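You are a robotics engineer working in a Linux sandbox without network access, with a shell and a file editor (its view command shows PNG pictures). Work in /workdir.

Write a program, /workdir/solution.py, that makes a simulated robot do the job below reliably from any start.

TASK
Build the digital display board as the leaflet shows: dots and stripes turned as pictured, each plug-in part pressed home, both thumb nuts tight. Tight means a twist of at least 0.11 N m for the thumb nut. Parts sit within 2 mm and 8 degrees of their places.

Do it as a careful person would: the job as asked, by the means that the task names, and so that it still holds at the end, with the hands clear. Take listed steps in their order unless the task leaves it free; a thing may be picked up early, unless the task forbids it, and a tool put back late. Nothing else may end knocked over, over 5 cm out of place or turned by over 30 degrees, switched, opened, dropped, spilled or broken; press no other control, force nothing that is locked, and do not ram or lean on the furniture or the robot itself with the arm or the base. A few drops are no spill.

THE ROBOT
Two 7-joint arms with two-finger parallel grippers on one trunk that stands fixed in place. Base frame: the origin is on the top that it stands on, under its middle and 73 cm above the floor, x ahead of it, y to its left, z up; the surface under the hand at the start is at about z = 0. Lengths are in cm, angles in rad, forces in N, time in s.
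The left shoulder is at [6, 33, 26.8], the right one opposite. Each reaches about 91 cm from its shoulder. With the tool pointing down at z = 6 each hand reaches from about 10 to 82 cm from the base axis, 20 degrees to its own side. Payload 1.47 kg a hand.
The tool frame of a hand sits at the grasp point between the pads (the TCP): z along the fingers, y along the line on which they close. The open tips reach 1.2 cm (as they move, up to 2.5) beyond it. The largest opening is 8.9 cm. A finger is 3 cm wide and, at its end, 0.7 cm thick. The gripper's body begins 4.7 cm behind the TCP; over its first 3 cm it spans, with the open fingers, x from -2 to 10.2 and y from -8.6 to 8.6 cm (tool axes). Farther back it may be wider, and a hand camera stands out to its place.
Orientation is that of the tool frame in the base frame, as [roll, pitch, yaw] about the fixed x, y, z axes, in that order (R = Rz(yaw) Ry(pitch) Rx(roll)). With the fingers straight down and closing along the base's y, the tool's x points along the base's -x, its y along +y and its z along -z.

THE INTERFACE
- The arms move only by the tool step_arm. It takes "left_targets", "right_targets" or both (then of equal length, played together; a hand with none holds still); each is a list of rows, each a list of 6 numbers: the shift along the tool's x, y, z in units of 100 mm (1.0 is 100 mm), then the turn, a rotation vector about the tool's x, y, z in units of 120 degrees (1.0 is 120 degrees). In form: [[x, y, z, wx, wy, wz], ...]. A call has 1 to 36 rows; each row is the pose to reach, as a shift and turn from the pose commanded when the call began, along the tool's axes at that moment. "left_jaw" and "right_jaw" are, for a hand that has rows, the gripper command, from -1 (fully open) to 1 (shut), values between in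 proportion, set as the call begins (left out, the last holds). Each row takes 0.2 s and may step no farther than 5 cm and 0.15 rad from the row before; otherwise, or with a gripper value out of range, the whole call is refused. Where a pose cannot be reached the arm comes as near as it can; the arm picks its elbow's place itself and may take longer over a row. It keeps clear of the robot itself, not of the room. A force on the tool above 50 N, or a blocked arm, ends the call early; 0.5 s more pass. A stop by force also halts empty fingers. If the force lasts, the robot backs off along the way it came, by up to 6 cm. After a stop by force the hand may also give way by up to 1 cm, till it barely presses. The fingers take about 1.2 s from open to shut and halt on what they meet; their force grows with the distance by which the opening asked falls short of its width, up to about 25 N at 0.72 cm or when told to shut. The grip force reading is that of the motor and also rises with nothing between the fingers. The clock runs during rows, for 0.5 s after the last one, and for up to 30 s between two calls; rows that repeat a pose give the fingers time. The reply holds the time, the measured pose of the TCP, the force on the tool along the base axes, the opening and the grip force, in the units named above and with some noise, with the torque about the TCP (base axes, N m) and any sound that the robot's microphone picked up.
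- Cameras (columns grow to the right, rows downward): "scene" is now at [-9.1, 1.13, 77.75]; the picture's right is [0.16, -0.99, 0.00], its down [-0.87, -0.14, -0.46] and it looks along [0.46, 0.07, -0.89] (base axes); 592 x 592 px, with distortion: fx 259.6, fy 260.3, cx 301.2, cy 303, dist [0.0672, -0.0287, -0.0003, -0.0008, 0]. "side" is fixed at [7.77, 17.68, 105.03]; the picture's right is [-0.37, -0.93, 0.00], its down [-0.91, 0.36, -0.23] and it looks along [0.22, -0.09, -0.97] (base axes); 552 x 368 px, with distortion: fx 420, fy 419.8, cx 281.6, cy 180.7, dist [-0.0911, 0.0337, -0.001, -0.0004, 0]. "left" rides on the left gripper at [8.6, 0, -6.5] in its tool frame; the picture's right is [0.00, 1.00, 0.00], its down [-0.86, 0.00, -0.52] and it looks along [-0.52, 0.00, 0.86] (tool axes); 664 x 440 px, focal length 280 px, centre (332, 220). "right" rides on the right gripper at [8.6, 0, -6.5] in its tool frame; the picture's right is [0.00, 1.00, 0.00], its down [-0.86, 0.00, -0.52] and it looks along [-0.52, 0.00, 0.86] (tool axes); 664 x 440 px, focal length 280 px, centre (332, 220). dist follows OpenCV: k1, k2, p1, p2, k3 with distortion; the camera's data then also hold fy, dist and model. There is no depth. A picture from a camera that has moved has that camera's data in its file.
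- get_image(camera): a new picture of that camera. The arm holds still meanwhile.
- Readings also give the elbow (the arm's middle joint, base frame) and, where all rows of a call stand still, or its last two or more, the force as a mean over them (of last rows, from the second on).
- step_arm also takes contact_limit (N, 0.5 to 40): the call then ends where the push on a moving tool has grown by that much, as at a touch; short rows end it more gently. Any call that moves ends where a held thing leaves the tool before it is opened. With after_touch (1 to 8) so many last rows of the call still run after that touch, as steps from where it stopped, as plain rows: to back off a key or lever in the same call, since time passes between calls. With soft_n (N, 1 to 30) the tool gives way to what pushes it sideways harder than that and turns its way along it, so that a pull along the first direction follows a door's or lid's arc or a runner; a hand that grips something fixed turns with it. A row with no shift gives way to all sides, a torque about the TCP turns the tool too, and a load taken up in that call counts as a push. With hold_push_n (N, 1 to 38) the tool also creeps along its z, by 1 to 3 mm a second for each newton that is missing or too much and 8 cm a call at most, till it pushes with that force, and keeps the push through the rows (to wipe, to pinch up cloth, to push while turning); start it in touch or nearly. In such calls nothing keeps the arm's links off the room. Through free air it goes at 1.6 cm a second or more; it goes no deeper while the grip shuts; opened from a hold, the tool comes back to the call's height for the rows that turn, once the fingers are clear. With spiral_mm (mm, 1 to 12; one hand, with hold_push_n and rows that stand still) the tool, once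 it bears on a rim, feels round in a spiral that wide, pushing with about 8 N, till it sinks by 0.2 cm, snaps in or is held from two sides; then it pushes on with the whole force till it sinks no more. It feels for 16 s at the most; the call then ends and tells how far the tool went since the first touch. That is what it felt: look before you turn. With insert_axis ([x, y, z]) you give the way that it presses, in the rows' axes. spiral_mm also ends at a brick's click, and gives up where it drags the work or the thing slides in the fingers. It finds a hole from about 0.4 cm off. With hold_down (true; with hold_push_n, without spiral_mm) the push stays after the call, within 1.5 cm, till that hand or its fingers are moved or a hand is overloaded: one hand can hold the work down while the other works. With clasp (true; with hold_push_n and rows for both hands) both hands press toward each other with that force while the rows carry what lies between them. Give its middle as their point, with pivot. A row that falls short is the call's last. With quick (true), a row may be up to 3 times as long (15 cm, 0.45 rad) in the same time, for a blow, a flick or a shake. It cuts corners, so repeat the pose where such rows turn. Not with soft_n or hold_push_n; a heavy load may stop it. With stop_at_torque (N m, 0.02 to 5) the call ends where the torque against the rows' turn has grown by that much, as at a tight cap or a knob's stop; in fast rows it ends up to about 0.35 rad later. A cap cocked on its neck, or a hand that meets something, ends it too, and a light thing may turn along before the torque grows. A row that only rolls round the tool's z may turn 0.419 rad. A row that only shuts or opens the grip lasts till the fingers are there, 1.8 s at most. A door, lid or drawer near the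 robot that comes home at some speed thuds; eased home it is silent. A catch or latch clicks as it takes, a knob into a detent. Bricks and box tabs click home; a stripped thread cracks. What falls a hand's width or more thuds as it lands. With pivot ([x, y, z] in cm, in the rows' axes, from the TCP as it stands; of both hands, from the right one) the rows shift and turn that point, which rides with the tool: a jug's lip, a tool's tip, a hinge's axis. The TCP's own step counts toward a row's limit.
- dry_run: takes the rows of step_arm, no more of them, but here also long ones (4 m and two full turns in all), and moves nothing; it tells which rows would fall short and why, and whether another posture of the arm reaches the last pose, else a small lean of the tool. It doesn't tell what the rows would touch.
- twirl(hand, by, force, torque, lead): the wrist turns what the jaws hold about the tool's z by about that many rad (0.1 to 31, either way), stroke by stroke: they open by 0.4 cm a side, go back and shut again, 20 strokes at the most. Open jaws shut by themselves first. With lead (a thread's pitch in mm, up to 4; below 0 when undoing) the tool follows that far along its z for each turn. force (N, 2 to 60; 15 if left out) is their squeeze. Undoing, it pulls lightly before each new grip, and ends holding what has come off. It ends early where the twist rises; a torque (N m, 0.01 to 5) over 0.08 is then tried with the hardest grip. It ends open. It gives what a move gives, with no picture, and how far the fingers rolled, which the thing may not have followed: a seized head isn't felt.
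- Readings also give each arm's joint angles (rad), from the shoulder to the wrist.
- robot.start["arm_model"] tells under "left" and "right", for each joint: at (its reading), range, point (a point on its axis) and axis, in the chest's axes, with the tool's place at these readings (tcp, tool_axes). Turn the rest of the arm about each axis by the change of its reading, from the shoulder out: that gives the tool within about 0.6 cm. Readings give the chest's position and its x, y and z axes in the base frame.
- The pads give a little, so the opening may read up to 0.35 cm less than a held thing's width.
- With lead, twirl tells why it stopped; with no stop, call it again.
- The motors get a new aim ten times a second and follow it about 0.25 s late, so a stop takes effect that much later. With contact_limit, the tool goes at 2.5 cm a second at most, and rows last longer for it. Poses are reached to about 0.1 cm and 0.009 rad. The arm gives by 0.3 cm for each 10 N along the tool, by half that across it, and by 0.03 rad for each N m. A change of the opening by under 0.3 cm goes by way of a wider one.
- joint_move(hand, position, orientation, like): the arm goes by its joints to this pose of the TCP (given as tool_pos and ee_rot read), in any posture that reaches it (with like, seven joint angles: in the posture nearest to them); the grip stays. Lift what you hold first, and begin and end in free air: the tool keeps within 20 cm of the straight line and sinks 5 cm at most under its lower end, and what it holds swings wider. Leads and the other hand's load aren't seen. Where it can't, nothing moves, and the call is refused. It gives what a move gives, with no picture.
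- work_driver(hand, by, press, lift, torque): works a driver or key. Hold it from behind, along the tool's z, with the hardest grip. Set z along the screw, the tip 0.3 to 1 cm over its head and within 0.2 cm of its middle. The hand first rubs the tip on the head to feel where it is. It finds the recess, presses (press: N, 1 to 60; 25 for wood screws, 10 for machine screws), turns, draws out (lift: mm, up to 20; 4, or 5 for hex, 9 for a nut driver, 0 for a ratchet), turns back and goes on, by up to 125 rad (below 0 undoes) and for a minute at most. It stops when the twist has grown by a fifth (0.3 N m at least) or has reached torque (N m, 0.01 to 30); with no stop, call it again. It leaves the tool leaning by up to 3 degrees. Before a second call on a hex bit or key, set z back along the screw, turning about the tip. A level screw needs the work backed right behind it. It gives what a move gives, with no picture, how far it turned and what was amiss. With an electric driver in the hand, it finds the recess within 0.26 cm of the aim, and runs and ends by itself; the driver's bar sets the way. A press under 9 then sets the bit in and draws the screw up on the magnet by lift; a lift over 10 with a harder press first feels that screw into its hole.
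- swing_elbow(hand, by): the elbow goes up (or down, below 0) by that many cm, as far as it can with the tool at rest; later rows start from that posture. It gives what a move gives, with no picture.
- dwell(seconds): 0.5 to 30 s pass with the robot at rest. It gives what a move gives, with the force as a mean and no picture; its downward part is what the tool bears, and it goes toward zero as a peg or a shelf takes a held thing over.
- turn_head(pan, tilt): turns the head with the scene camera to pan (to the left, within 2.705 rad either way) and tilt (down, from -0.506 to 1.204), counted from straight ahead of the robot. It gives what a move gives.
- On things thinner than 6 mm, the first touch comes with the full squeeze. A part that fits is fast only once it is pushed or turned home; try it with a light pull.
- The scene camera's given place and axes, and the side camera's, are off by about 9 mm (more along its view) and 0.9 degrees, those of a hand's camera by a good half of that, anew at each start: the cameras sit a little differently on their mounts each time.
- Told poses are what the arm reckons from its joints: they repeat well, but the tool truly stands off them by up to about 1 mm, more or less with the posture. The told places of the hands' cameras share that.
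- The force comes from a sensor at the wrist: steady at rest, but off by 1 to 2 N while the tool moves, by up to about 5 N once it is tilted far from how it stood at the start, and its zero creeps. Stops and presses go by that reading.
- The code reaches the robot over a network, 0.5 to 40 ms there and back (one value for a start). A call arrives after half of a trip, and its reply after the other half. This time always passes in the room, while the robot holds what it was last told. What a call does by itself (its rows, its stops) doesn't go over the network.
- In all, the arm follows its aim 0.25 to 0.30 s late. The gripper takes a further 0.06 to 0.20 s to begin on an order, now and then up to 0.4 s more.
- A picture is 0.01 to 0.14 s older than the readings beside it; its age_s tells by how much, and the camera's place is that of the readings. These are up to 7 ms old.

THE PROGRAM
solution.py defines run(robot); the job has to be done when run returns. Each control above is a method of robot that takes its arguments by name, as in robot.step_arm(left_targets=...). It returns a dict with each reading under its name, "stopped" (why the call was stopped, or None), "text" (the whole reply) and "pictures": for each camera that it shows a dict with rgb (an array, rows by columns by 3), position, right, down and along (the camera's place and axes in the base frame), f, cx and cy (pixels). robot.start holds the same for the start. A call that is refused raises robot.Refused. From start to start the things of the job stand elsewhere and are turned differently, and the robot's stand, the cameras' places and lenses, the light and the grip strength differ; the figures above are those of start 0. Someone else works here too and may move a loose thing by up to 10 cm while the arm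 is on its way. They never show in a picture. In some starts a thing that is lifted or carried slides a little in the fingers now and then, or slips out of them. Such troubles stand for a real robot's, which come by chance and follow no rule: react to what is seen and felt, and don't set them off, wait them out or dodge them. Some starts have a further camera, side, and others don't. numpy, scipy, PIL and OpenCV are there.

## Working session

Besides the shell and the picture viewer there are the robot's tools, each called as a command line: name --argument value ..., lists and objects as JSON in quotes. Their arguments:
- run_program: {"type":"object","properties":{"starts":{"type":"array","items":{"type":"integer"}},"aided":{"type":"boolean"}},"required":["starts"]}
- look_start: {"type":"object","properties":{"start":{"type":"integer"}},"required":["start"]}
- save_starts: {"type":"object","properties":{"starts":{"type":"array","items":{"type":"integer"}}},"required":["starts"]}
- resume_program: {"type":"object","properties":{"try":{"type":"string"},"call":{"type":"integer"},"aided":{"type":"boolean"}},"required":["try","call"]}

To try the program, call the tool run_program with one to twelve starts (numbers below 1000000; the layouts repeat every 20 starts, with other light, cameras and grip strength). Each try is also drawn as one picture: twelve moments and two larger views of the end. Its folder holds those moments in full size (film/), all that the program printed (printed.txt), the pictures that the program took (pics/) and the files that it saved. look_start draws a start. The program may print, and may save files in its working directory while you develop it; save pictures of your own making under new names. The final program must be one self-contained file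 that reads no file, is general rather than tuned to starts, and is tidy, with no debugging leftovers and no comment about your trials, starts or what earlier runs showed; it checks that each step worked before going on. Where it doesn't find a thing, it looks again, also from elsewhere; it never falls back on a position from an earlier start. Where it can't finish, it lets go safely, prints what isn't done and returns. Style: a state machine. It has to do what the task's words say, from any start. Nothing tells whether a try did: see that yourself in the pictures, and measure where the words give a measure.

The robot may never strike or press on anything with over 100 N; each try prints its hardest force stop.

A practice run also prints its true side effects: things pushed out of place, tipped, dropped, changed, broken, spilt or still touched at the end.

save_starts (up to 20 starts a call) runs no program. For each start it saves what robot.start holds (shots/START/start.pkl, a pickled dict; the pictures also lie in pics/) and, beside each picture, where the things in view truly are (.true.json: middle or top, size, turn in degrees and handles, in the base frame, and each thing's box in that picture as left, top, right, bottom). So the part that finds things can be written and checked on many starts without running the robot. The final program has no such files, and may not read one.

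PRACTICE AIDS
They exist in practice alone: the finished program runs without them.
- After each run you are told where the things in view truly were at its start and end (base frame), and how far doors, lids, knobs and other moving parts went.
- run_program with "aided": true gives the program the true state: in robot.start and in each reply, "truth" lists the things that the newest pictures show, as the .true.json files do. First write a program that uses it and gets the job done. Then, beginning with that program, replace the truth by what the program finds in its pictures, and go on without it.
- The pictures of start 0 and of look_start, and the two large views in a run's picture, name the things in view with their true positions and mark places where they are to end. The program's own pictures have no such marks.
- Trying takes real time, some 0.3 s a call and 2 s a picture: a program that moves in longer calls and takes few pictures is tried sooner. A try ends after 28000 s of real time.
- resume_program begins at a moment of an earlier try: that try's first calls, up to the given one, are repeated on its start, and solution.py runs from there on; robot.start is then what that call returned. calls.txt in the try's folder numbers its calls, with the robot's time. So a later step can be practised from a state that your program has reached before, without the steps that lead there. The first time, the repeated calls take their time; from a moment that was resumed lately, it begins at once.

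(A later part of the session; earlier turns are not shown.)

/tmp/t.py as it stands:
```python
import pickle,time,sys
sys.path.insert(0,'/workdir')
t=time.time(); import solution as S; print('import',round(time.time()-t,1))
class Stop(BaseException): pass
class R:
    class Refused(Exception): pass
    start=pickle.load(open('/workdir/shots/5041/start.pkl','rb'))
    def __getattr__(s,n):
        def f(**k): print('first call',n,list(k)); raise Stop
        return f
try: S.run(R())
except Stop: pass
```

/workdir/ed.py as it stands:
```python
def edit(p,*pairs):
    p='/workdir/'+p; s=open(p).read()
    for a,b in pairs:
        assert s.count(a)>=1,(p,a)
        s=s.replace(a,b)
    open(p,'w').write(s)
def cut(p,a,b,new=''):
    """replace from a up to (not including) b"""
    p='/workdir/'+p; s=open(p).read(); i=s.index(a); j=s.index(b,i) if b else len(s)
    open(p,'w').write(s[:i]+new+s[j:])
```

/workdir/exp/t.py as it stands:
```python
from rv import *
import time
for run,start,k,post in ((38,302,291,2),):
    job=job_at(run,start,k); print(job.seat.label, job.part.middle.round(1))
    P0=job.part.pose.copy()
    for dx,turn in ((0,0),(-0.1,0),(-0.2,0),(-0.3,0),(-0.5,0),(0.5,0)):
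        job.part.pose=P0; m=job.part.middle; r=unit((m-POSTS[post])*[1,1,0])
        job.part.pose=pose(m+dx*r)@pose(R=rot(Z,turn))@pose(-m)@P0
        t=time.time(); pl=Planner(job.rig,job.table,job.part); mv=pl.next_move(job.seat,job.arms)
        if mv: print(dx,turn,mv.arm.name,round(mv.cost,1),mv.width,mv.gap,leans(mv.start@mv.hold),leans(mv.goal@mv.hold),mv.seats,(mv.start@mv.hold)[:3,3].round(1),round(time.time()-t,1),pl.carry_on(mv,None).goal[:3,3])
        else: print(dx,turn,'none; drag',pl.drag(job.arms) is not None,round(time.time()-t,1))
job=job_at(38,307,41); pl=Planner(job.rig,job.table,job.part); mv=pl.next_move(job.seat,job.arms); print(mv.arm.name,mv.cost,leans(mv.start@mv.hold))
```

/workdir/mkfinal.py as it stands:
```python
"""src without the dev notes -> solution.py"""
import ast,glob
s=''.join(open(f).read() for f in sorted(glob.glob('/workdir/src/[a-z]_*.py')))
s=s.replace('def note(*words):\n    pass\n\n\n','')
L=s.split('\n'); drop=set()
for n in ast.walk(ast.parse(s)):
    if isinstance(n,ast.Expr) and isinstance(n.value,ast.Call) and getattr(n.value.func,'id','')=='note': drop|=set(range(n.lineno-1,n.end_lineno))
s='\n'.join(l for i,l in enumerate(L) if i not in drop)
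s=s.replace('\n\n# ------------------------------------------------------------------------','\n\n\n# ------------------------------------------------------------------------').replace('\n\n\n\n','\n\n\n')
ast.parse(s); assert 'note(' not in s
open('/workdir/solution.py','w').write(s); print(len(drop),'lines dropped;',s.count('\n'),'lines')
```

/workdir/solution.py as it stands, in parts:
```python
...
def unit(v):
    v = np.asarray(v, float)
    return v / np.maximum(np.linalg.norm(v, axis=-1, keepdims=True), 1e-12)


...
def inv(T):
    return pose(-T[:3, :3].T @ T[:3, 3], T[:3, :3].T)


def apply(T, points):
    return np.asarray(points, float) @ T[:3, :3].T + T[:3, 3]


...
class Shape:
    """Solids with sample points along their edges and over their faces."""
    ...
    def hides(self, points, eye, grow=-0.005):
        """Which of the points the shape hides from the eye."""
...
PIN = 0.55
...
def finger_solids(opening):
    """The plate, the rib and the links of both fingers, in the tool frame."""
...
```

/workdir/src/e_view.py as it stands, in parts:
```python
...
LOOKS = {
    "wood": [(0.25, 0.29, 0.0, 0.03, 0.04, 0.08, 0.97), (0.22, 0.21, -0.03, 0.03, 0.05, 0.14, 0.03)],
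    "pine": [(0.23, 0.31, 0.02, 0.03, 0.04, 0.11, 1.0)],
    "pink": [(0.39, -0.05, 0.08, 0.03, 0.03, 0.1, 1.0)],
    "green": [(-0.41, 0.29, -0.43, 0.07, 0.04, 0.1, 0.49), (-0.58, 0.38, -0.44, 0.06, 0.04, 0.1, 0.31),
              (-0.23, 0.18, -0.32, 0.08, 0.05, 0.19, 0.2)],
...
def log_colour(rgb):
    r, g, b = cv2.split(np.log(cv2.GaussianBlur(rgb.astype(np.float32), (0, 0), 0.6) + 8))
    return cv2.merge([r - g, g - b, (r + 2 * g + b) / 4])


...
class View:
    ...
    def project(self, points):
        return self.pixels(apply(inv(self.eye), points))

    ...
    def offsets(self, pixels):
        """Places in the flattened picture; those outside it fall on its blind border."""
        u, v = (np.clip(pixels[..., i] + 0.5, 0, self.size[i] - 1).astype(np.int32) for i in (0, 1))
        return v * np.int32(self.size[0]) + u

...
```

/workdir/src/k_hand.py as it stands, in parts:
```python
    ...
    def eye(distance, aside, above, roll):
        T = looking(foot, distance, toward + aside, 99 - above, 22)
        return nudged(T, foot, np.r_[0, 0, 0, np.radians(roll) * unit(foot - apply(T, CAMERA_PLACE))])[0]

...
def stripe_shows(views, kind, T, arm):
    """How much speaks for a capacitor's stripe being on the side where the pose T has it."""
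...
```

```bash
cd /workdir && sed -n 150,200p src/k_hand.py && sed -n 345,370p src/g_arm.py && sed -n 1,40p src/a_*.py && cat exp/t_stripe3.py | head -60
```

```text
                     for turn in turns])
    fits = fits ** (1 / len(kind.pins)) * np.exp(-mottle / 0.2 - np.sum(grid ** 2, 2))
    k, i, j = np.unravel_index(fits.argmax(), fits.shape)
    weights = [spots ** 3 * np.exp(-np.sum((grid - grid[i, j] - tip) ** 2, 2) / 0.01) + 1e-12 for tip in tips(turns[k])]
    first, *_, last = (np.tensordot(weight, grid, 2) / weight.sum() for weight in weights)
    return heading(last - first), grid[i, j], fits[k, i, j]


def stripe_shows(views, kind, T, arm):
    """How much speaks for a capacitor's stripe being on the side where the pose T has it."""
    line = np.array([[-kind.half[0], y, z] for y in (-0.06, 0.06) for z in np.linspace(PIN + 0.15, PIN + 0.8 * kind.size[2], 8)])
    line, base = apply(T, line), apply(T, [[0, y, PIN] for y in (-0.3, -0.2, 0.2, 0.3)])
    fingers, total = Shape(finger_solids(arm.opening)), 0.0
    for view in views:
        pale = np.log(view.smooth.min(2).ravel() + 15.0)
        paler = pale[view.offsets(view.project(line))] - np.median(pale[view.offsets(view.project(base))])
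        facing = np.maximum(0, unit(view.eye[:3, 3] - line) @ -T[:3, 0] - 0.2)
        hidden = fingers.hides(apply(inv(arm.pose), line), apply(inv(arm.pose), view.eye[:3, 3]), 0.08)
        total += np.sum(facing * ~hidden * np.clip(paler - 0.5, -0.5, 0.5))
    return total


def turn_in_hand(views, kind, T, arm):
    """By how many degrees a round part that the arm holds is turned from the pose T; None if its pins don't show."""
    turns, shifts, plain = zip(*[pin_tips(view, kind, T) for view in views[:2]])
    note("pins", np.round(turns, 1), np.round(shifts, 2).tolist(), np.round(plain, 2))
    apart = wrap(turns[1] - turns[0], 180)
    if max(plain) < 0.09 or (abs(apart) > 10 and max(plain) < 1.5 * min(plain)):
        return None
    turn = turns[np.argmax(plain)] if abs(apart) > 10 else turns[0] + apart / 2
    if kind.striped:
        here, opposite = (stripe_shows(views, kind, T @ pose(shifts[np.argmax(plain)], rot(Z, turn + side)), arm) for side in (0, 180))
        note("stripe", round(here, 1), round(opposite, 1))
        turn += 180 * (opposite > here + 0.5)
    return turn
                               for a, b in zip([self.joints, *way], way)])
            if refusals < 3 and self._airy(stops):
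                try:
                    for q in stops:
                        self._joint_move(q)
                    return True
                except self.rig.robot.Refused:
                    refusals += 1
        return False

    def _joint_move(self, q):
        T, self.out = self.chain.tool_at(q)[0], True
        reply = self.rig.call("joint_move", hand=self.name, position=T[:3, 3].tolist(), like=q.tolist(),
                              orientation=Rotation.from_matrix(T[:3, :3]).as_euler("xyz").tolist())
        self.aim = self.pose if reply["stopped"] else T
        self._check_grip()
        if reply["stopped"] or np.abs(self.joints - q).max() > JOINT_STRETCH:
            raise Trouble(f"the {self.name} arm did not take its posture: {reply['stopped']}")


class Rig:
    """The robot with its latest readings, and the room as far as it is known."""

    def __init__(self, robot):
        self.robot, self.reading = robot, robot.start
        self.room = self.relief = self.busy = None
"""Builds the digital display board as its leaflet shows.

The hand cameras are calibrated over the board, and the table is mapped by fitting models of the parts to their pictures. Then each
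part in turn is inspected, turned over or freed where it has to be, pushed into its seat and checked. The nuts are turned down till
the wrist feels the torque. The state machine that runs all this is the class Job at the end of the file.
"""

import re
from contextlib import suppress
from dataclasses import dataclass, replace
from enum import Enum, auto
from itertools import product

import cv2
import numpy as np
from scipy.spatial import ConvexHull
from scipy.spatial.distance import cdist
from scipy.spatial.transform import Rotation

# ----------------------------------------------------------------------------
# Geometry. Lengths are in cm, poses are 4 x 4 matrices in the base frame.
# ----------------------------------------------------------------------------

X, Y, Z = np.eye(3)


def unit(v):
    v = np.asarray(v, float)
    return v / np.maximum(np.linalg.norm(v, axis=-1, keepdims=True), 1e-12)


def rot(axis, degrees):
    return Rotation.from_rotvec(np.radians(degrees) * unit(axis)).as_matrix()


def pose(p=(0, 0, 0), R=None):
    T = np.eye(4)
    T[:3, 3] = p
    if R is not None:
        T[:3, :3] = R
import sys; sys.path.insert(0,'/workdir/exp')
from rv import *
import types
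C=pickle.load(open('/tmp/stripe0.pkl','rb'))+pickle.load(open('/tmp/stripe1.pkl','rb'))
class V(View):
    def __init__(s,d):
        s.rgb=d['rgb']; s.smooth=cv2.GaussianBlur(s.rgb,(0,0),0.7); s.size=np.array([180,180]); s._e=d['eye']; s.camera=types.SimpleNamespace(focal=d['focal'],centre=d['centre'],casts=[d['cast']])
    eye=property(lambda s:s._e)
def new(views,kind,T,arm):
    line = np.array([[-kind.half[0], y, z] for y in (-0.06, 0.06) for z in np.linspace(PIN + 0.15, PIN + 0.8 * kind.size[2], 8)])
    line = apply(T, line)
    fingers, total = Shape(finger_solids(arm.opening)), 0.0
    sleeve, stripe = (np.array(LOOKS[paint][0][:2]) for paint in (kind.solids[0].paints[0], "stripe"))
    for view in views:
        hues = log_colour(view.rgb).reshape(-1, 3)[view.offsets(view.project(line)), :2] - np.median(view.camera.casts, axis=0)
        tinted = (hues - stripe) @ (sleeve - stripe) / np.sum((sleeve - stripe) ** 2)
        facing = np.maximum(0, unit(view.eye[:3, 3] - line) @ -T[:3, 0] - 0.2)
        hidden = fingers.hides(apply(inv(arm.pose), line), apply(inv(arm.pose), view.eye[:3, 3]), 0.08)
        total += np.sum(facing * ~hidden * np.clip(0.5 - tinted, -0.5, 0.5))
        D.append(((facing*~hidden),tinted))
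    return total
R=[]; S={}
for c in C:
    vs=[V(d) for d in c['views']]; kind=KINDS[c['name']]; arm=types.SimpleNamespace(pose=c['P'],opening=c['w'])
    o=[stripe_shows(vs,kind,c['T']@pose(R=rot(Z,s)),arm) for s in (0,180)]; n=[]; DD=[]
    for s in (0,180): D=[]; n.append(new(vs,kind,c['T']@pose(R=rot(Z,s)),arm)); DD.append(D)
    R.append((o[0]-o[1],n[0]-n[1],c))
    side=int(n[1]>n[0])
    for j in (0,1):
        for w,t in DD[j]:
            if w.sum()>2: S.setdefault((c['name'],j==side),[]).append(np.average(t,weights=w))
for k,v in S.items(): print(k,len(v),np.quantile(v,[0,.02,.1,.5,.9,.98,1]).round(2))
print('flips old',sum(o<-.5 for o,n,c in R),'new',sum(n<-.5 for o,n,c in R))
odd=[r for r in R if min(r[0]*np.sign(r[1]),abs(r[1]))<1.2 or r[1]<0]
odd.sort(key=lambda r:abs(r[1]))
for o,n,c in odd: print(c['id'],c['name'][:5],c['align'],round(o,1),round(n,1))
rows=[]
for o,n,c in odd[:10]:
    ims=[]
    for d in c['views']:
        v=V(d); p=v.project(apply(c['T'],[0,0,PIN+.5])); im=cv2.getRectSubPix(d['rgb'],(70,70),tuple(map(float,p))); im=cv2.resize(im,(150,150),interpolation=cv2.INTER_CUBIC); im=(255*(im/255)**.7).astype(np.uint8)[:,:,::-1].copy()
        q=(v.project(apply(c['T'],[-KINDS[c['name']].half[0],0,PIN]))-p)*150/70+75; cv2.circle(im,tuple(map(int,q)),2,(0,255,0),-1); ims.append(im)
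    while len(ims)<5: ims.append(0*ims[0])
    r=np.hstack(ims); cv2.putText(r,f"{c['id']} {o:.1f} {n:.1f}",(2,12),0,.45,(0,255,255),1); rows.append(r)
while len(rows)%2: rows.append(0*rows[0])
cv2.imwrite('v/m.png',np.vstack([np.hstack(rows[i:i+2]) for i in range(0,len(rows),2)]))
for n,(x,y),(a,b) in (('600_left',(298,111),(325,110)),('614_left',(341,88),(360,85)),('616_left',(323,100),(320,110))):
    im=cv2.imread(f'runs/050_start719/pics/{n}.png')[:,:,::-1]; L=log_colour(im.copy()); cast=colour_cast(L); sl,st=np.array(LOOKS['brown'][0][:2]),np.array(LOOKS['stripe'][0][:2])
    print(n,[(im[v,u].tolist(),round(float((L[v,u,:2]-cast-st)@(sl-st)/np.sum((sl-st)**2)),2)) for u,v in ((x,y),(a,b))])
```

```bash
cd /workdir && wc -l src/*.py && grep -n "def on_lift" -A 45 src/*.py && grep -n "def lift_off" -A 40 src/*.py
```

```text
    79 src/a_geom.py
    96 src/b_kin.py
   139 src/c_solid.py
   269 src/d_models.py
   243 src/e_view.py
   185 src/f_fit.py
   377 src/g_arm.py
    73 src/h_scene.py
   471 src/i_parts.py
   400 src/j_grasp.py
   184 src/k_hand.py
   582 src/l_job.py
  3098 total
src/l_job.py:314:    def on_lift(self):
src/l_job.py-315-        """Lift the part, gently at first where it may be stuck."""
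src/l_job.py-316-        move, kind, arm, start, unloaded = self.move, self.part.kind, self.move.arm, self.move.start, self.unloaded
src/l_job.py-317-        on_board = BOARD.distance(apply(inv(self.table.board), self.part.middle)) < 2 and self.part.middle[2] > PCB_TOP
src/l_job.py-318-        plugged, trial = kind.pins and start[2, 2] > 0.8 and start[2, 3] > 0.6, 0.55 if on_board else 1.2
src/l_job.py-319-        stuck = (on_board or plugged) and not lift_off(arm, trial, unloaded)
src/l_job.py-320-        if stuck and not (plugged and pry(arm, apply(start, PIN * Z), trial, unloaded)):
src/l_job.py-321-            let_go(arm)
src/l_job.py-322-            self.pressed = False
src/l_job.py-323-            raise Trouble("the part is stuck fast")
src/l_job.py-324-        self.table.loose.remove(self.part)
src/l_job.py-325-        self.put_downs = 0
src/l_job.py-326-        arm.glide(*[shifted(arm.aim, height * (Z + outward(arm.aim))) for height in (1.0, 2.5)], step=0.5)
src/l_job.py-327-        if stuck:
src/l_job.py-328-            raise Trouble("the part had to be pried loose, and needs a new grip")
src/l_job.py-329-        if move.grabs:
src/l_job.py-330-            return State.UNLOAD
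src/l_job.py-331-        return State.SET_DOWN if not move.seats else State.SHOW if kind.round and kind.pins else State.SEAT
src/l_job.py-332-
src/l_job.py-333-    def on_show(self):
src/l_job.py-334-        """A round part may sit turned in the fingers: let the other hand's camera see how its pins stand."""
src/l_job.py-335-        move, arm, kind = self.move, self.move.arm, self.part.kind
src/l_job.py-336-        views = show_foot(arm, move.hold, kind.striped)
src/l_job.py-337-        self.use(arm)
src/l_job.py-338-        turn = turn_in_hand(views, kind, arm.pose @ inv(move.hold), arm)
src/l_job.py-339-        if turn is None:
src/l_job.py-340-            raise Trouble("the pins don't show where they should be")
src/l_job.py-341-        move.start, move.hold = move.start @ pose(R=rot(Z, turn)), pose(R=rot(Z, -turn)) @ move.hold
src/l_job.py-342-        arm.held = kind, inv(move.hold)
src/l_job.py-343-        onward = Planner(self.rig, self.table, self.part).carry_on(move, self.seat)
src/l_job.py-344-        if not onward:
src/l_job.py-345-            raise Trouble("the pins point the wrong way for this grip")
src/l_job.py-346-        self.move = onward
src/l_job.py-347-        return State.SEAT
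src/l_job.py-348-
src/l_job.py-349-    def on_set_down(self):
src/l_job.py-350-        move, arm, kind = self.move, self.move.arm, self.part.kind
src/l_job.py-351-        T, back = move.goal @ move.hold, move.goal is move.start
src/l_job.py-352-        arm.approach(shifted(T, 1.3 * Z), [T])
src/l_job.py-353-        drop = 0 if back else apply(move.goal, kind.shape.corners)[:, 2].min()
src/l_job.py-354-        sink(arm, arm.aim, arm.aim[2, 3] - T[2, 3] + 0.1 * (drop < 0.1), 2)
src/l_job.py-355-        self.table.loose.append(replace(self.part, pose=shifted(move.goal, -drop * Z), leaning=back and self.part.leaning, inspected=False))
src/l_job.py-356-        let_go(arm, move.gap if back else WIDE_GAP)
src/l_job.py-357-        return State.CHOOSE
src/l_job.py-358-
src/l_job.py-359-    def on_unload(self):
src/k_hand.py:53:def lift_off(arm, height, unloaded):
src/k_hand.py-54-    """Lift the held part a little. If something heavier hangs on to it, go back down and tell False."""
src/k_hand.py-55-    low = arm.aim
src/k_hand.py-56-    arm.glide(shifted(low, height * Z), step=0.3, rest=4)
src/k_hand.py-57-    note("load", round(unloaded - arm.force[2], 2))
src/k_hand.py-58-    if unloaded - arm.force[2] < HEAVIEST_PART:
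src/k_hand.py-59-        return True
src/k_hand.py-60-    sink(arm, arm.aim, height, 4)
src/k_hand.py-61-    return False
src/k_hand.py-62-
src/k_hand.py-63-
src/k_hand.py-64-def pry(arm, foot, height, unloaded):
src/k_hand.py-65-    """Rock a stuck part about its foot, so that a fingertip levers its pins out. Tells whether it then lifts off."""
src/k_hand.py-66-    low = arm.aim
src/k_hand.py-67-    for axis in low[:3, :2].T:
src/k_hand.py-68-        for T in nudged(low, foot, [np.r_[0, 0, 0, np.radians(degrees) * axis] for degrees in (25, -25)]):
src/k_hand.py-69-            if np.isfinite(awkwardness(T[:3, :3]) + arm.strain(arm.joints, through([low, T]))[0]):
src/k_hand.py-70-                arm.follow(through([low, T], 0.3, 0.06), rest=2, contact_limit=PRYING_FORCE)
src/k_hand.py-71-                arm.follow(through([arm.aim, low], 0.3, 0.06), rest=2)
src/k_hand.py-72-        if lift_off(arm, height, unloaded):
src/k_hand.py-73-            return True
src/k_hand.py-74-    return False
src/k_hand.py-75-
src/k_hand.py-76-
src/k_hand.py-77-def let_go(arm, gap=TIGHT_GAP, rise=2.5):
src/k_hand.py-78-    """Ease off, open the fingers a little and draw them back."""
src/k_hand.py-79-    if np.linalg.norm(arm.pose[:3, 3] - arm.aim[:3, 3]) > 0.1:
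src/k_hand.py-80-        arm.follow([arm.pose])
src/k_hand.py-81-    arm.held = None
src/k_hand.py-82-    arm.stay(2, width=arm.opening + 2 * gap)
src/k_hand.py-83-    arm.glide(shifted(arm.aim, 1.2 * way_out(arm.aim)), shifted(arm.aim, rise * way_out(arm.aim)), step=0.7, rest=1)
src/k_hand.py-84-
src/k_hand.py-85-
src/k_hand.py-86-def empty_hand(arm, spots):
src/k_hand.py-87-    """Set down whatever is between the fingers or has lodged above them, at one of the spots if the arm gets there. Tells where."""
src/k_hand.py-88-    arm.held, arm.held_width = arm.held if arm.opening > 0.12 else None, arm.opening
src/k_hand.py-89-    with suppress(NoWay):
src/k_hand.py-90-        slants = [downward(side) @ rot(X, 12) for side in range(0, 360, 90)]  # so that nothing flat is left standing on its edge
src/k_hand.py-91-        arm.travel_to_any([[pose(spot + height * Z, R) for height in (11, 3.5)] for spot in spots for R in slants])
src/k_hand.py-92-    sink(arm, arm.aim, arm.headroom(arm.pose) + TALLEST + (1 if arm.held else -0.3), 2)
src/k_hand.py-93-    let_go(arm, max(1.2, 2 - arm.opening / 2))
```

```bash
cd /workdir && cat > /tmp/e.py <<'EOF'
import sys; sys.path.insert(0,'/workdir')
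from ed import *
cut('src/k_hand.py','def stripe_shows','def turn_in_hand','''def stripe_shows(views, kind, T, arm):
    """How much speaks for a capacitor's stripe being on the side where the pose T has it. Only the hue counts, as the fingers shade it."""
    line = apply(T, [[-kind.half[0], y, z] for y in (-0.06, 0.06) for z in np.linspace(PIN + 0.15, PIN + 0.8 * kind.size[2], 8)])
    sleeve, stripe = (np.array(LOOKS[paint][0][:2]) for paint in (kind.solids[0].paints[0], "stripe"))
    fingers, total = Shape(finger_solids(arm.opening)), 0.0
    for view in views:
        hues = log_colour(view.rgb).reshape(-1, 3)[view.offsets(view.project(line)), :2] - np.median(view.camera.casts, axis=0)
        tinted = (hues - stripe) @ (sleeve - stripe) / np.sum((sleeve - stripe) ** 2)
        facing = np.maximum(0, unit(view.eye[:3, 3] - line) @ -T[:3, 0] - 0.2)
        hidden = fingers.hides(apply(inv(arm.pose), line), apply(inv(arm.pose), view.eye[:3, 3]), 0.08)
        total += np.sum(facing * ~hidden * np.clip(0.5 - tinted, -0.5, 0.5))
    return total


''')
edit('src/k_hand.py',('(opposite > here + 0.5)','(opposite > here + 0.3)'))
EOF
./py /tmp/e.py && grep -n "smooth\|casts" src/*.py && python3 mkfinal.py && python3 /tmp/t.py; awk 'length>140' solution.py | wc -l; wc -l solution.py; python3 -m pyflakes solution.py 2>&1 | head; sed -n 1,60p src/e_view.py
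```

```text
src/e_view.py:100:    casts = grid[:len(fit), :len(fit)] + 0.41
src/e_view.py:101:    cast = casts.reshape(-1, 2)[np.argmax(fit * np.exp(-np.sum(casts ** 2, 2)))]
src/e_view.py:118:        self.casts = []
src/e_view.py:122:        if len(self.casts) < 9:
src/e_view.py:123:            self.casts.append(colour_cast(colour))
src/e_view.py:124:        colour[..., :2] -= np.median(self.casts, axis=0)
src/e_view.py:132:        self.smooth = cv2.GaussianBlur(self.rgb, (0, 0), 0.7)
src/f_fit.py:81:        profile = sum(cv2.remap(self.view.smooth, places, None, cv2.INTER_LINEAR).astype(np.float32) for places in lines)
src/i_parts.py:176:        shade, end = np.log(view.smooth[..., 0].ravel() + 15.0), part.kind.size[2] * (facing > 0)
src/k_hand.py:164:        hues = log_colour(view.rgb).reshape(-1, 3)[view.offsets(view.project(line)), :2] - np.median(view.camera.casts, axis=0)
src/l_job.py:155:        note("calibrated", round(share, 2), board[:2, 3].round(2), round(heading(board[:3, 0]), 2), np.median(arm.camera.casts, axis=0).round(2))
15 lines dropped; 3091 lines
import 0.6
first call step_arm ['right_targets']
0
3091 solution.py
python3.13: No module named pyflakes

# ----------------------------------------------------------------------------
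# Pictures
# ----------------------------------------------------------------------------

# How each paint looks: mean and spread of log red/green, log green/blue and log brightness against the table nearby.
LOOKS = {
    "wood": [(0.25, 0.29, 0.0, 0.03, 0.04, 0.08, 0.97), (0.22, 0.21, -0.03, 0.03, 0.05, 0.14, 0.03)],
    "pine": [(0.23, 0.31, 0.02, 0.03, 0.04, 0.11, 1.0)],
    "pink": [(0.39, -0.05, 0.08, 0.03, 0.03, 0.1, 1.0)],
    "green": [(-0.41, 0.29, -0.43, 0.07, 0.04, 0.1, 0.49), (-0.58, 0.38, -0.44, 0.06, 0.04, 0.1, 0.31),
              (-0.23, 0.18, -0.32, 0.08, 0.05, 0.19, 0.2)],
    "navy": [(-0.2, -0.3, -0.33, 0.04, 0.04, 0.11, 0.52), (-0.11, -0.22, -0.36, 0.04, 0.04, 0.12, 0.48)],
    "paper": [(0.03, 0.02, 0.25, 0.04, 0.04, 0.2, 1.0)],
    "print": [(0.03, 0.02, 0.25, 0.04, 0.04, 0.2, 0.5), (-0.3, 0.2, -0.3, 0.3, 0.2, 0.4, 0.5)],
    "black": [(0.05, -0.01, -0.62, 0.03, 0.03, 0.17, 0.79), (0.18, 0.15, -0.44, 0.04, 0.06, 0.31, 0.16),
              (0.06, 0.02, -0.13, 0.03, 0.03, 0.33, 0.06)],
    "face": [(0.07, 0.02, -0.6, 0.04, 0.04, 0.16, 0.67), (0.08, 0.05, 0.07, 0.03, 0.03, 0.35, 0.33)],
    "white": [(0.06, 0.04, 0.49, 0.03, 0.03, 0.14, 0.87), (0.06, 0.03, -0.35, 0.03, 0.03, 0.33, 0.13)],
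    "grey": [(0.07, 0.02, 0.38, 0.03, 0.04, 0.17, 0.84), (0.0, -0.08, 0.12, 0.04, 0.04, 0.31, 0.16)],
    "text": [(0.04, 0.02, 0.02, 0.02, 0.03, 0.17, 0.76), (0.05, 0.0, -0.51, 0.03, 0.03, 0.16, 0.24)],
    "red": [(0.95, 0.14, -0.35, 0.08, 0.06, 0.13, 0.6), (0.61, 0.13, -0.11, 0.17, 0.11, 0.22, 0.4)],
    "yellow": [(0.2, 0.94, 0.13, 0.03, 0.14, 0.12, 0.71), (0.17, 0.58, 0.27, 0.05, 0.18, 0.15, 0.29)],
    "orange": [(0.41, 0.79, 0.04, 0.04, 0.14, 0.13, 0.76), (0.32, 0.42, 0.16, 0.04, 0.09, 0.18, 0.24)],
    "blue": [(-0.29, -0.52, -0.25, 0.08, 0.05, 0.14, 0.45), (-0.11, -0.39, -0.05, 0.07, 0.08, 0.2, 0.23),
             (0.06, -0.16, 0.16, 0.08, 0.13, 0.25, 0.14), (-0.02, -0.56, -0.15, 0.1, 0.07, 0.15, 0.18)],
    "brown": [(0.54, 0.21, -0.43, 0.07, 0.06, 0.14, 0.64), (0.28, 0.11, 0.0, 0.09, 0.07, 0.19, 0.36)],
    "stripe": [(0.06, 0.0, 0.45, 0.04, 0.05, 0.15, 0.92), (0.0, -0.18, 0.13, 0.04, 0.07, 0.25, 0.08)],
    "metal": [(0.06, 0.01, 0.31, 0.04, 0.04, 0.2, 0.68), (0.17, 0.16, 0.12, 0.03, 0.05, 0.21, 0.27),
              (-0.06, -0.02, -0.08, 0.07, 0.09, 0.29, 0.05)],
    "lid": [(0.2, 0.14, 0.14, 0.04, 0.07, 0.15, 0.52), (0.07, -0.01, 0.41, 0.03, 0.05, 0.18, 0.48)],
    "nylon": [(0.07, 0.04, 0.4, 0.03, 0.04, 0.14, 0.7), (0.12, 0.12, 0.31, 0.03, 0.04, 0.19, 0.3)],
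    "wire": [(0.2, 0.15, -0.07, 0.04, 0.06, 0.22, 0.55), (0.08, 0.01, 0.39, 0.04, 0.05, 0.23, 0.29),
             (0.12, -0.1, -0.2, 0.1, 0.1, 0.24, 0.16)],
    "mirror": [(0.16, 0.2, 0.32, 0.03, 0.03, 0.13, 0.9), (0.09, 0.04, 0.42, 0.03, 0.04, 0.13, 0.1)],
    "brass": [(0.25, 0.66, -0.09, 0.03, 0.08, 0.21, 0.79), (0.05, 0.29, 0.55, 0.05, 0.22, 0.14, 0.21)],
    "knurl": [(0.37, 0.9, -0.2, 0.03, 0.13, 0.13, 0.57), (0.24, 0.45, 0.16, 0.04, 0.16, 0.13, 0.43)],
    "glass": [(1.05, 0.16, -1.33, 0.02, 0.07, 0.16, 0.5), (0.92, 0.11, -1.1, 0.1, 0.09, 0.24, 0.2),
              (0.56, 0.04, -1.2, 0.13, 0.05, 0.22, 0.3)],
    "hole": [(0.05, 0.06, -0.11, 0.03, 0.04, 0.47, 0.77), (0.26, 0.73, -0.39, 0.05, 0.15, 0.29, 0.23)],
    "pit": [(0.05, -0.01, -1.05, 0.03, 0.03, 0.38, 0.91), (0.57, -0.08, -0.74, 0.11, 0.03, 0.35, 0.09)],
    "pins": [(0.16, 0.14, -0.16, 0.03, 0.04, 0.29, 0.55), (0.12, 0.05, -0.58, 0.04, 0.05, 0.25, 0.1),
             (0.25, 0.3, -0.05, 0.04, 0.06, 0.19, 0.1), (0.06, 0.02, 0.42, 0.04, 0.04, 0.22, 0.2),
             (0.08, 0.05, 0.9, 0.04, 0.05, 0.22, 0.05)],
}
PAINTS = list(LOOKS)
# Shade darkens a paint, tints it like the table and blurs its hue. Odds of each depth of it on level, slanted and upright faces:
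SHADES, SHADE_BLURS = (np.outer([0, 0.25, 0.5, 0.75, 1, 1.25], change) for change in ([0.11, 0.13, -0.7], [0.06, 0.06, 0]))
SHADE_ODDS = np.array([[0.85, 0.1, 0.03, 0.012, 0.005, 0.003], [0.3, 0.3, 0.2, 0.12, 0.06, 0.02], [0.03, 0.08, 0.17, 0.3, 0.3, 0.12]])
# The large surfaces by which the light is judged (table, foam, board, fixture): mean look and spread of the hue.
GROUNDS = np.float32([[0.25, 0.3, 0, 0.035, 0.04], [0.39, -0.04, 0.06, 0.04, 0.04],
                      [-0.45, 0.33, -0.45, 0.16, 0.08], [-0.16, -0.26, -0.38, 0.07, 0.06]])

# Colours are binned, more finely near that of the table; the last bin stands for pixels that tell nothing.
BINS = np.array([44, 44, 28])
BIN_MIDDLE, BIN_SCALE, BIN_STEP = np.array([0.2, 0.2, -0.3]), np.array([0.2, 0.2, 1.0]), np.array([0.1, 0.11, 0.085])
BLIND = BINS.prod()


def colour_bins(features):
```

```bash
cd /workdir && sed -n 1,52p src/k_hand.py && sed -n 95,135p src/k_hand.py; grep -n "HEAVIEST_PART\s*=\|HEAVIEST_PART," src/*.py; cat runs/050_start723/printed.txt; cat runs/050_start719/printed.txt
```

```text
# ----------------------------------------------------------------------------
# What a hand does with a part
# ----------------------------------------------------------------------------

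HOVER, GIVE = 2.2, 0.035  # how far above a part the hand checks its aim; how far the arm gives for each newton
FIRST_PUSH, PRYING_FORCE, HEAVIEST_PART = 9.0, 15.0, 0.85


def viewpoints(arm, point, side, height, lean, slant, width):
    """Two tool poses whose camera sees a point from about that height, `slant` degrees off the vertical."""
    T = looking(point, (height - point[2]) / np.cos(np.radians(slant)), side, lean, CAMERA_TILT - lean - slant)
    T = shifted(T, max(0, -arm.headroom(T, width)) * Z)
    return [shifted(T, way * 4.5 * T[:3, 1]) for way in (1, -1)]


def look_at(arm, point, side=None, close=True, facing=()):
    """Two views of what lies round a point; if that can be done, slanted ones of faces with the headings `facing`, or else from `side`."""
    styles = [(12.5, 0, 14), (14, 12, 0), (17, 25, -20)] if close else [(21, 22, 3), (21, 30, -25)]
    width = FULL_OPENING if close else 0
    trials = [(style, range(0, 360, 30)) for style in styles]
    if side is not None:
        trials.insert(0, (styles[0], [side]))
    if facing:
        trials.insert(0, ((12, -8, 38), [face + off for face in facing for off in range(-40, 41, 20)]))
    for style, sides in trials:
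        pairs = [viewpoints(arm, point, side, *style, width) for side in sides]
        try:
            way = arm.travel_to_any([sorted(pair, key=lambda T: np.linalg.norm(T[:3, 3] - arm.aim[:3, 3])) for pair in pairs], width)
        except NoWay:
            continue
        first = arm.look()
        arm.travel(way[1])
        return [first, arm.look()]
    raise NoWay(f"the {arm.name} camera can't get a view of {point.round(0)}")


def sink(arm, start, depth, force):
    """Go straight down from a pose, slowly where things may meet, till the depth or the force is reached."""
    steps, step = [0.0], 0.08 if force > 6 else 0.06
    while steps[-1] < depth:
        steps.append(min(depth, steps[-1] + (0.25 if 0.9 < steps[-1] < depth - 1 else step)))
    arm.follow([shifted(start, -down * Z) for down in steps[1:]], contact_limit=force, rest=1)


def feel_for_hole(arm, force):
    """With the part on a rim, let the hand feel round in a spiral and push on where it sinks."""
    if not arm.stay(2, hold_push_n=force, spiral_mm=4, insert_axis=(-arm.aim[2, :3]).tolist()):
        arm.glide(shifted(arm.aim, 1.2 * Z), rest=2)
        arm.aim = arm.pose




def show_foot(arm, hold, with_sides):
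    """Hold a part out with its foot toward the other hand. Gives two views of it from end on, then those of its sides."""
    toward, viewer = np.copysign(90, arm.chain.shoulder[1]), arm.other
    arm.travel_to_any([[pose([x, 0, 19], rot(X, -toward) @ rot(Z, spin)) @ hold] for x in (30, 36) for spin in range(0, 360, 45)])
    foot = (arm.pose @ inv(hold))[:3, 3]

    def eye(distance, aside, above, roll):
        T = looking(foot, distance, toward + aside, 99 - above, 22)
        return nudged(T, foot, np.r_[0, 0, 0, np.radians(roll) * unit(foot - apply(T, CAMERA_PLACE))])[0]

    for near in (7, 9, 11):
        ways = [[eye(distance, aside, 13, roll) for distance, aside in ((near + 5, 0), (near, -5), (near, 5))] for roll in (0, 45, -45)]
        with suppress(NoWay):
            way = viewer.travel_to_any(ways, FULL_OPENING)
            break
    else:
        raise NoWay("the other hand can't get a view of the pins")
    views = []
    for T in way[1:]:
        viewer.travel(T)
        views.append(viewer.look())
    for aside, above in ((30, 18), (0, 40), (-30, 18)) * with_sides:
        with suppress(NoWay):
            viewer.travel_to_any([[eye(near + 1.5, aside, above, roll)] for roll in (0, 45, -45)])
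            views.append(viewer.look())
    viewer.travel(way[0])
    return views


def pin_tips(view, kind, T):
    """By how many degrees and how far a part's pins are off the pose T, and how plainly they show.

    From end on they are bright spots on a plain foot.
    """
    step, turns = 0.02, np.arange(-90, 90, 3)
    grid = step * np.stack(np.meshgrid(*[np.arange(-70, 71)] * 2, [0]), -1)[:, :, 0]

    def plane(z):
        pixels = view.project(apply(T, grid + z * Z)).astype(np.float32)
src/k_hand.py:7:FIRST_PUSH, PRYING_FORCE, HEAVIEST_PART = 9.0, 15.0, 0.85
digit 3: the part slipped out of the fingers
long chip: the part slipped out of the fingers
long chip: the left arm did not get through: stopped in row 1 (left hand): the held thing left the tool; the commanded pose is now the measured one
long chip: the left arm finds no free way to [41.5 34.   7.2]
buzzer: the part slipped out of the fingers
buzzer: the right arm did not get through: stopped in row 1 (right hand): the held thing left the tool; the commanded pose is now the measured one
buzzer: the fingers met something on their way down
buzzer: the fingers met something on their way down
buzzer: the fingers met something on their way down
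buzzer: the part slipped out of the fingers
buzzer: no buzzer is in sight
buzzer: no buzzer is in sight
buzzer: no buzzer is in sight
Not done: buzzer, relay, fuse, cell, red cap, yellow cap, left spacer, right spacer, pane, left nut, right nut
brown capacitor: the pins point the wrong way for this grip
brown capacitor: the left arm finds no free way to [ 31.2 -12.5   8.2]
brown capacitor: the stripe does not point to the left
brown capacitor: the part is stuck fast
brown capacitor: the part is stuck fast
brown capacitor: the part does not go in
brown capacitor: the part does not go in
brown capacitor: the pins point the wrong way for this grip
brown capacitor: the part does not go in
Not done: brown capacitor, blue capacitor, buzzer, relay, fuse, cell, red cap, yellow cap, left spacer, right spacer, pane, left nut, right nut
```

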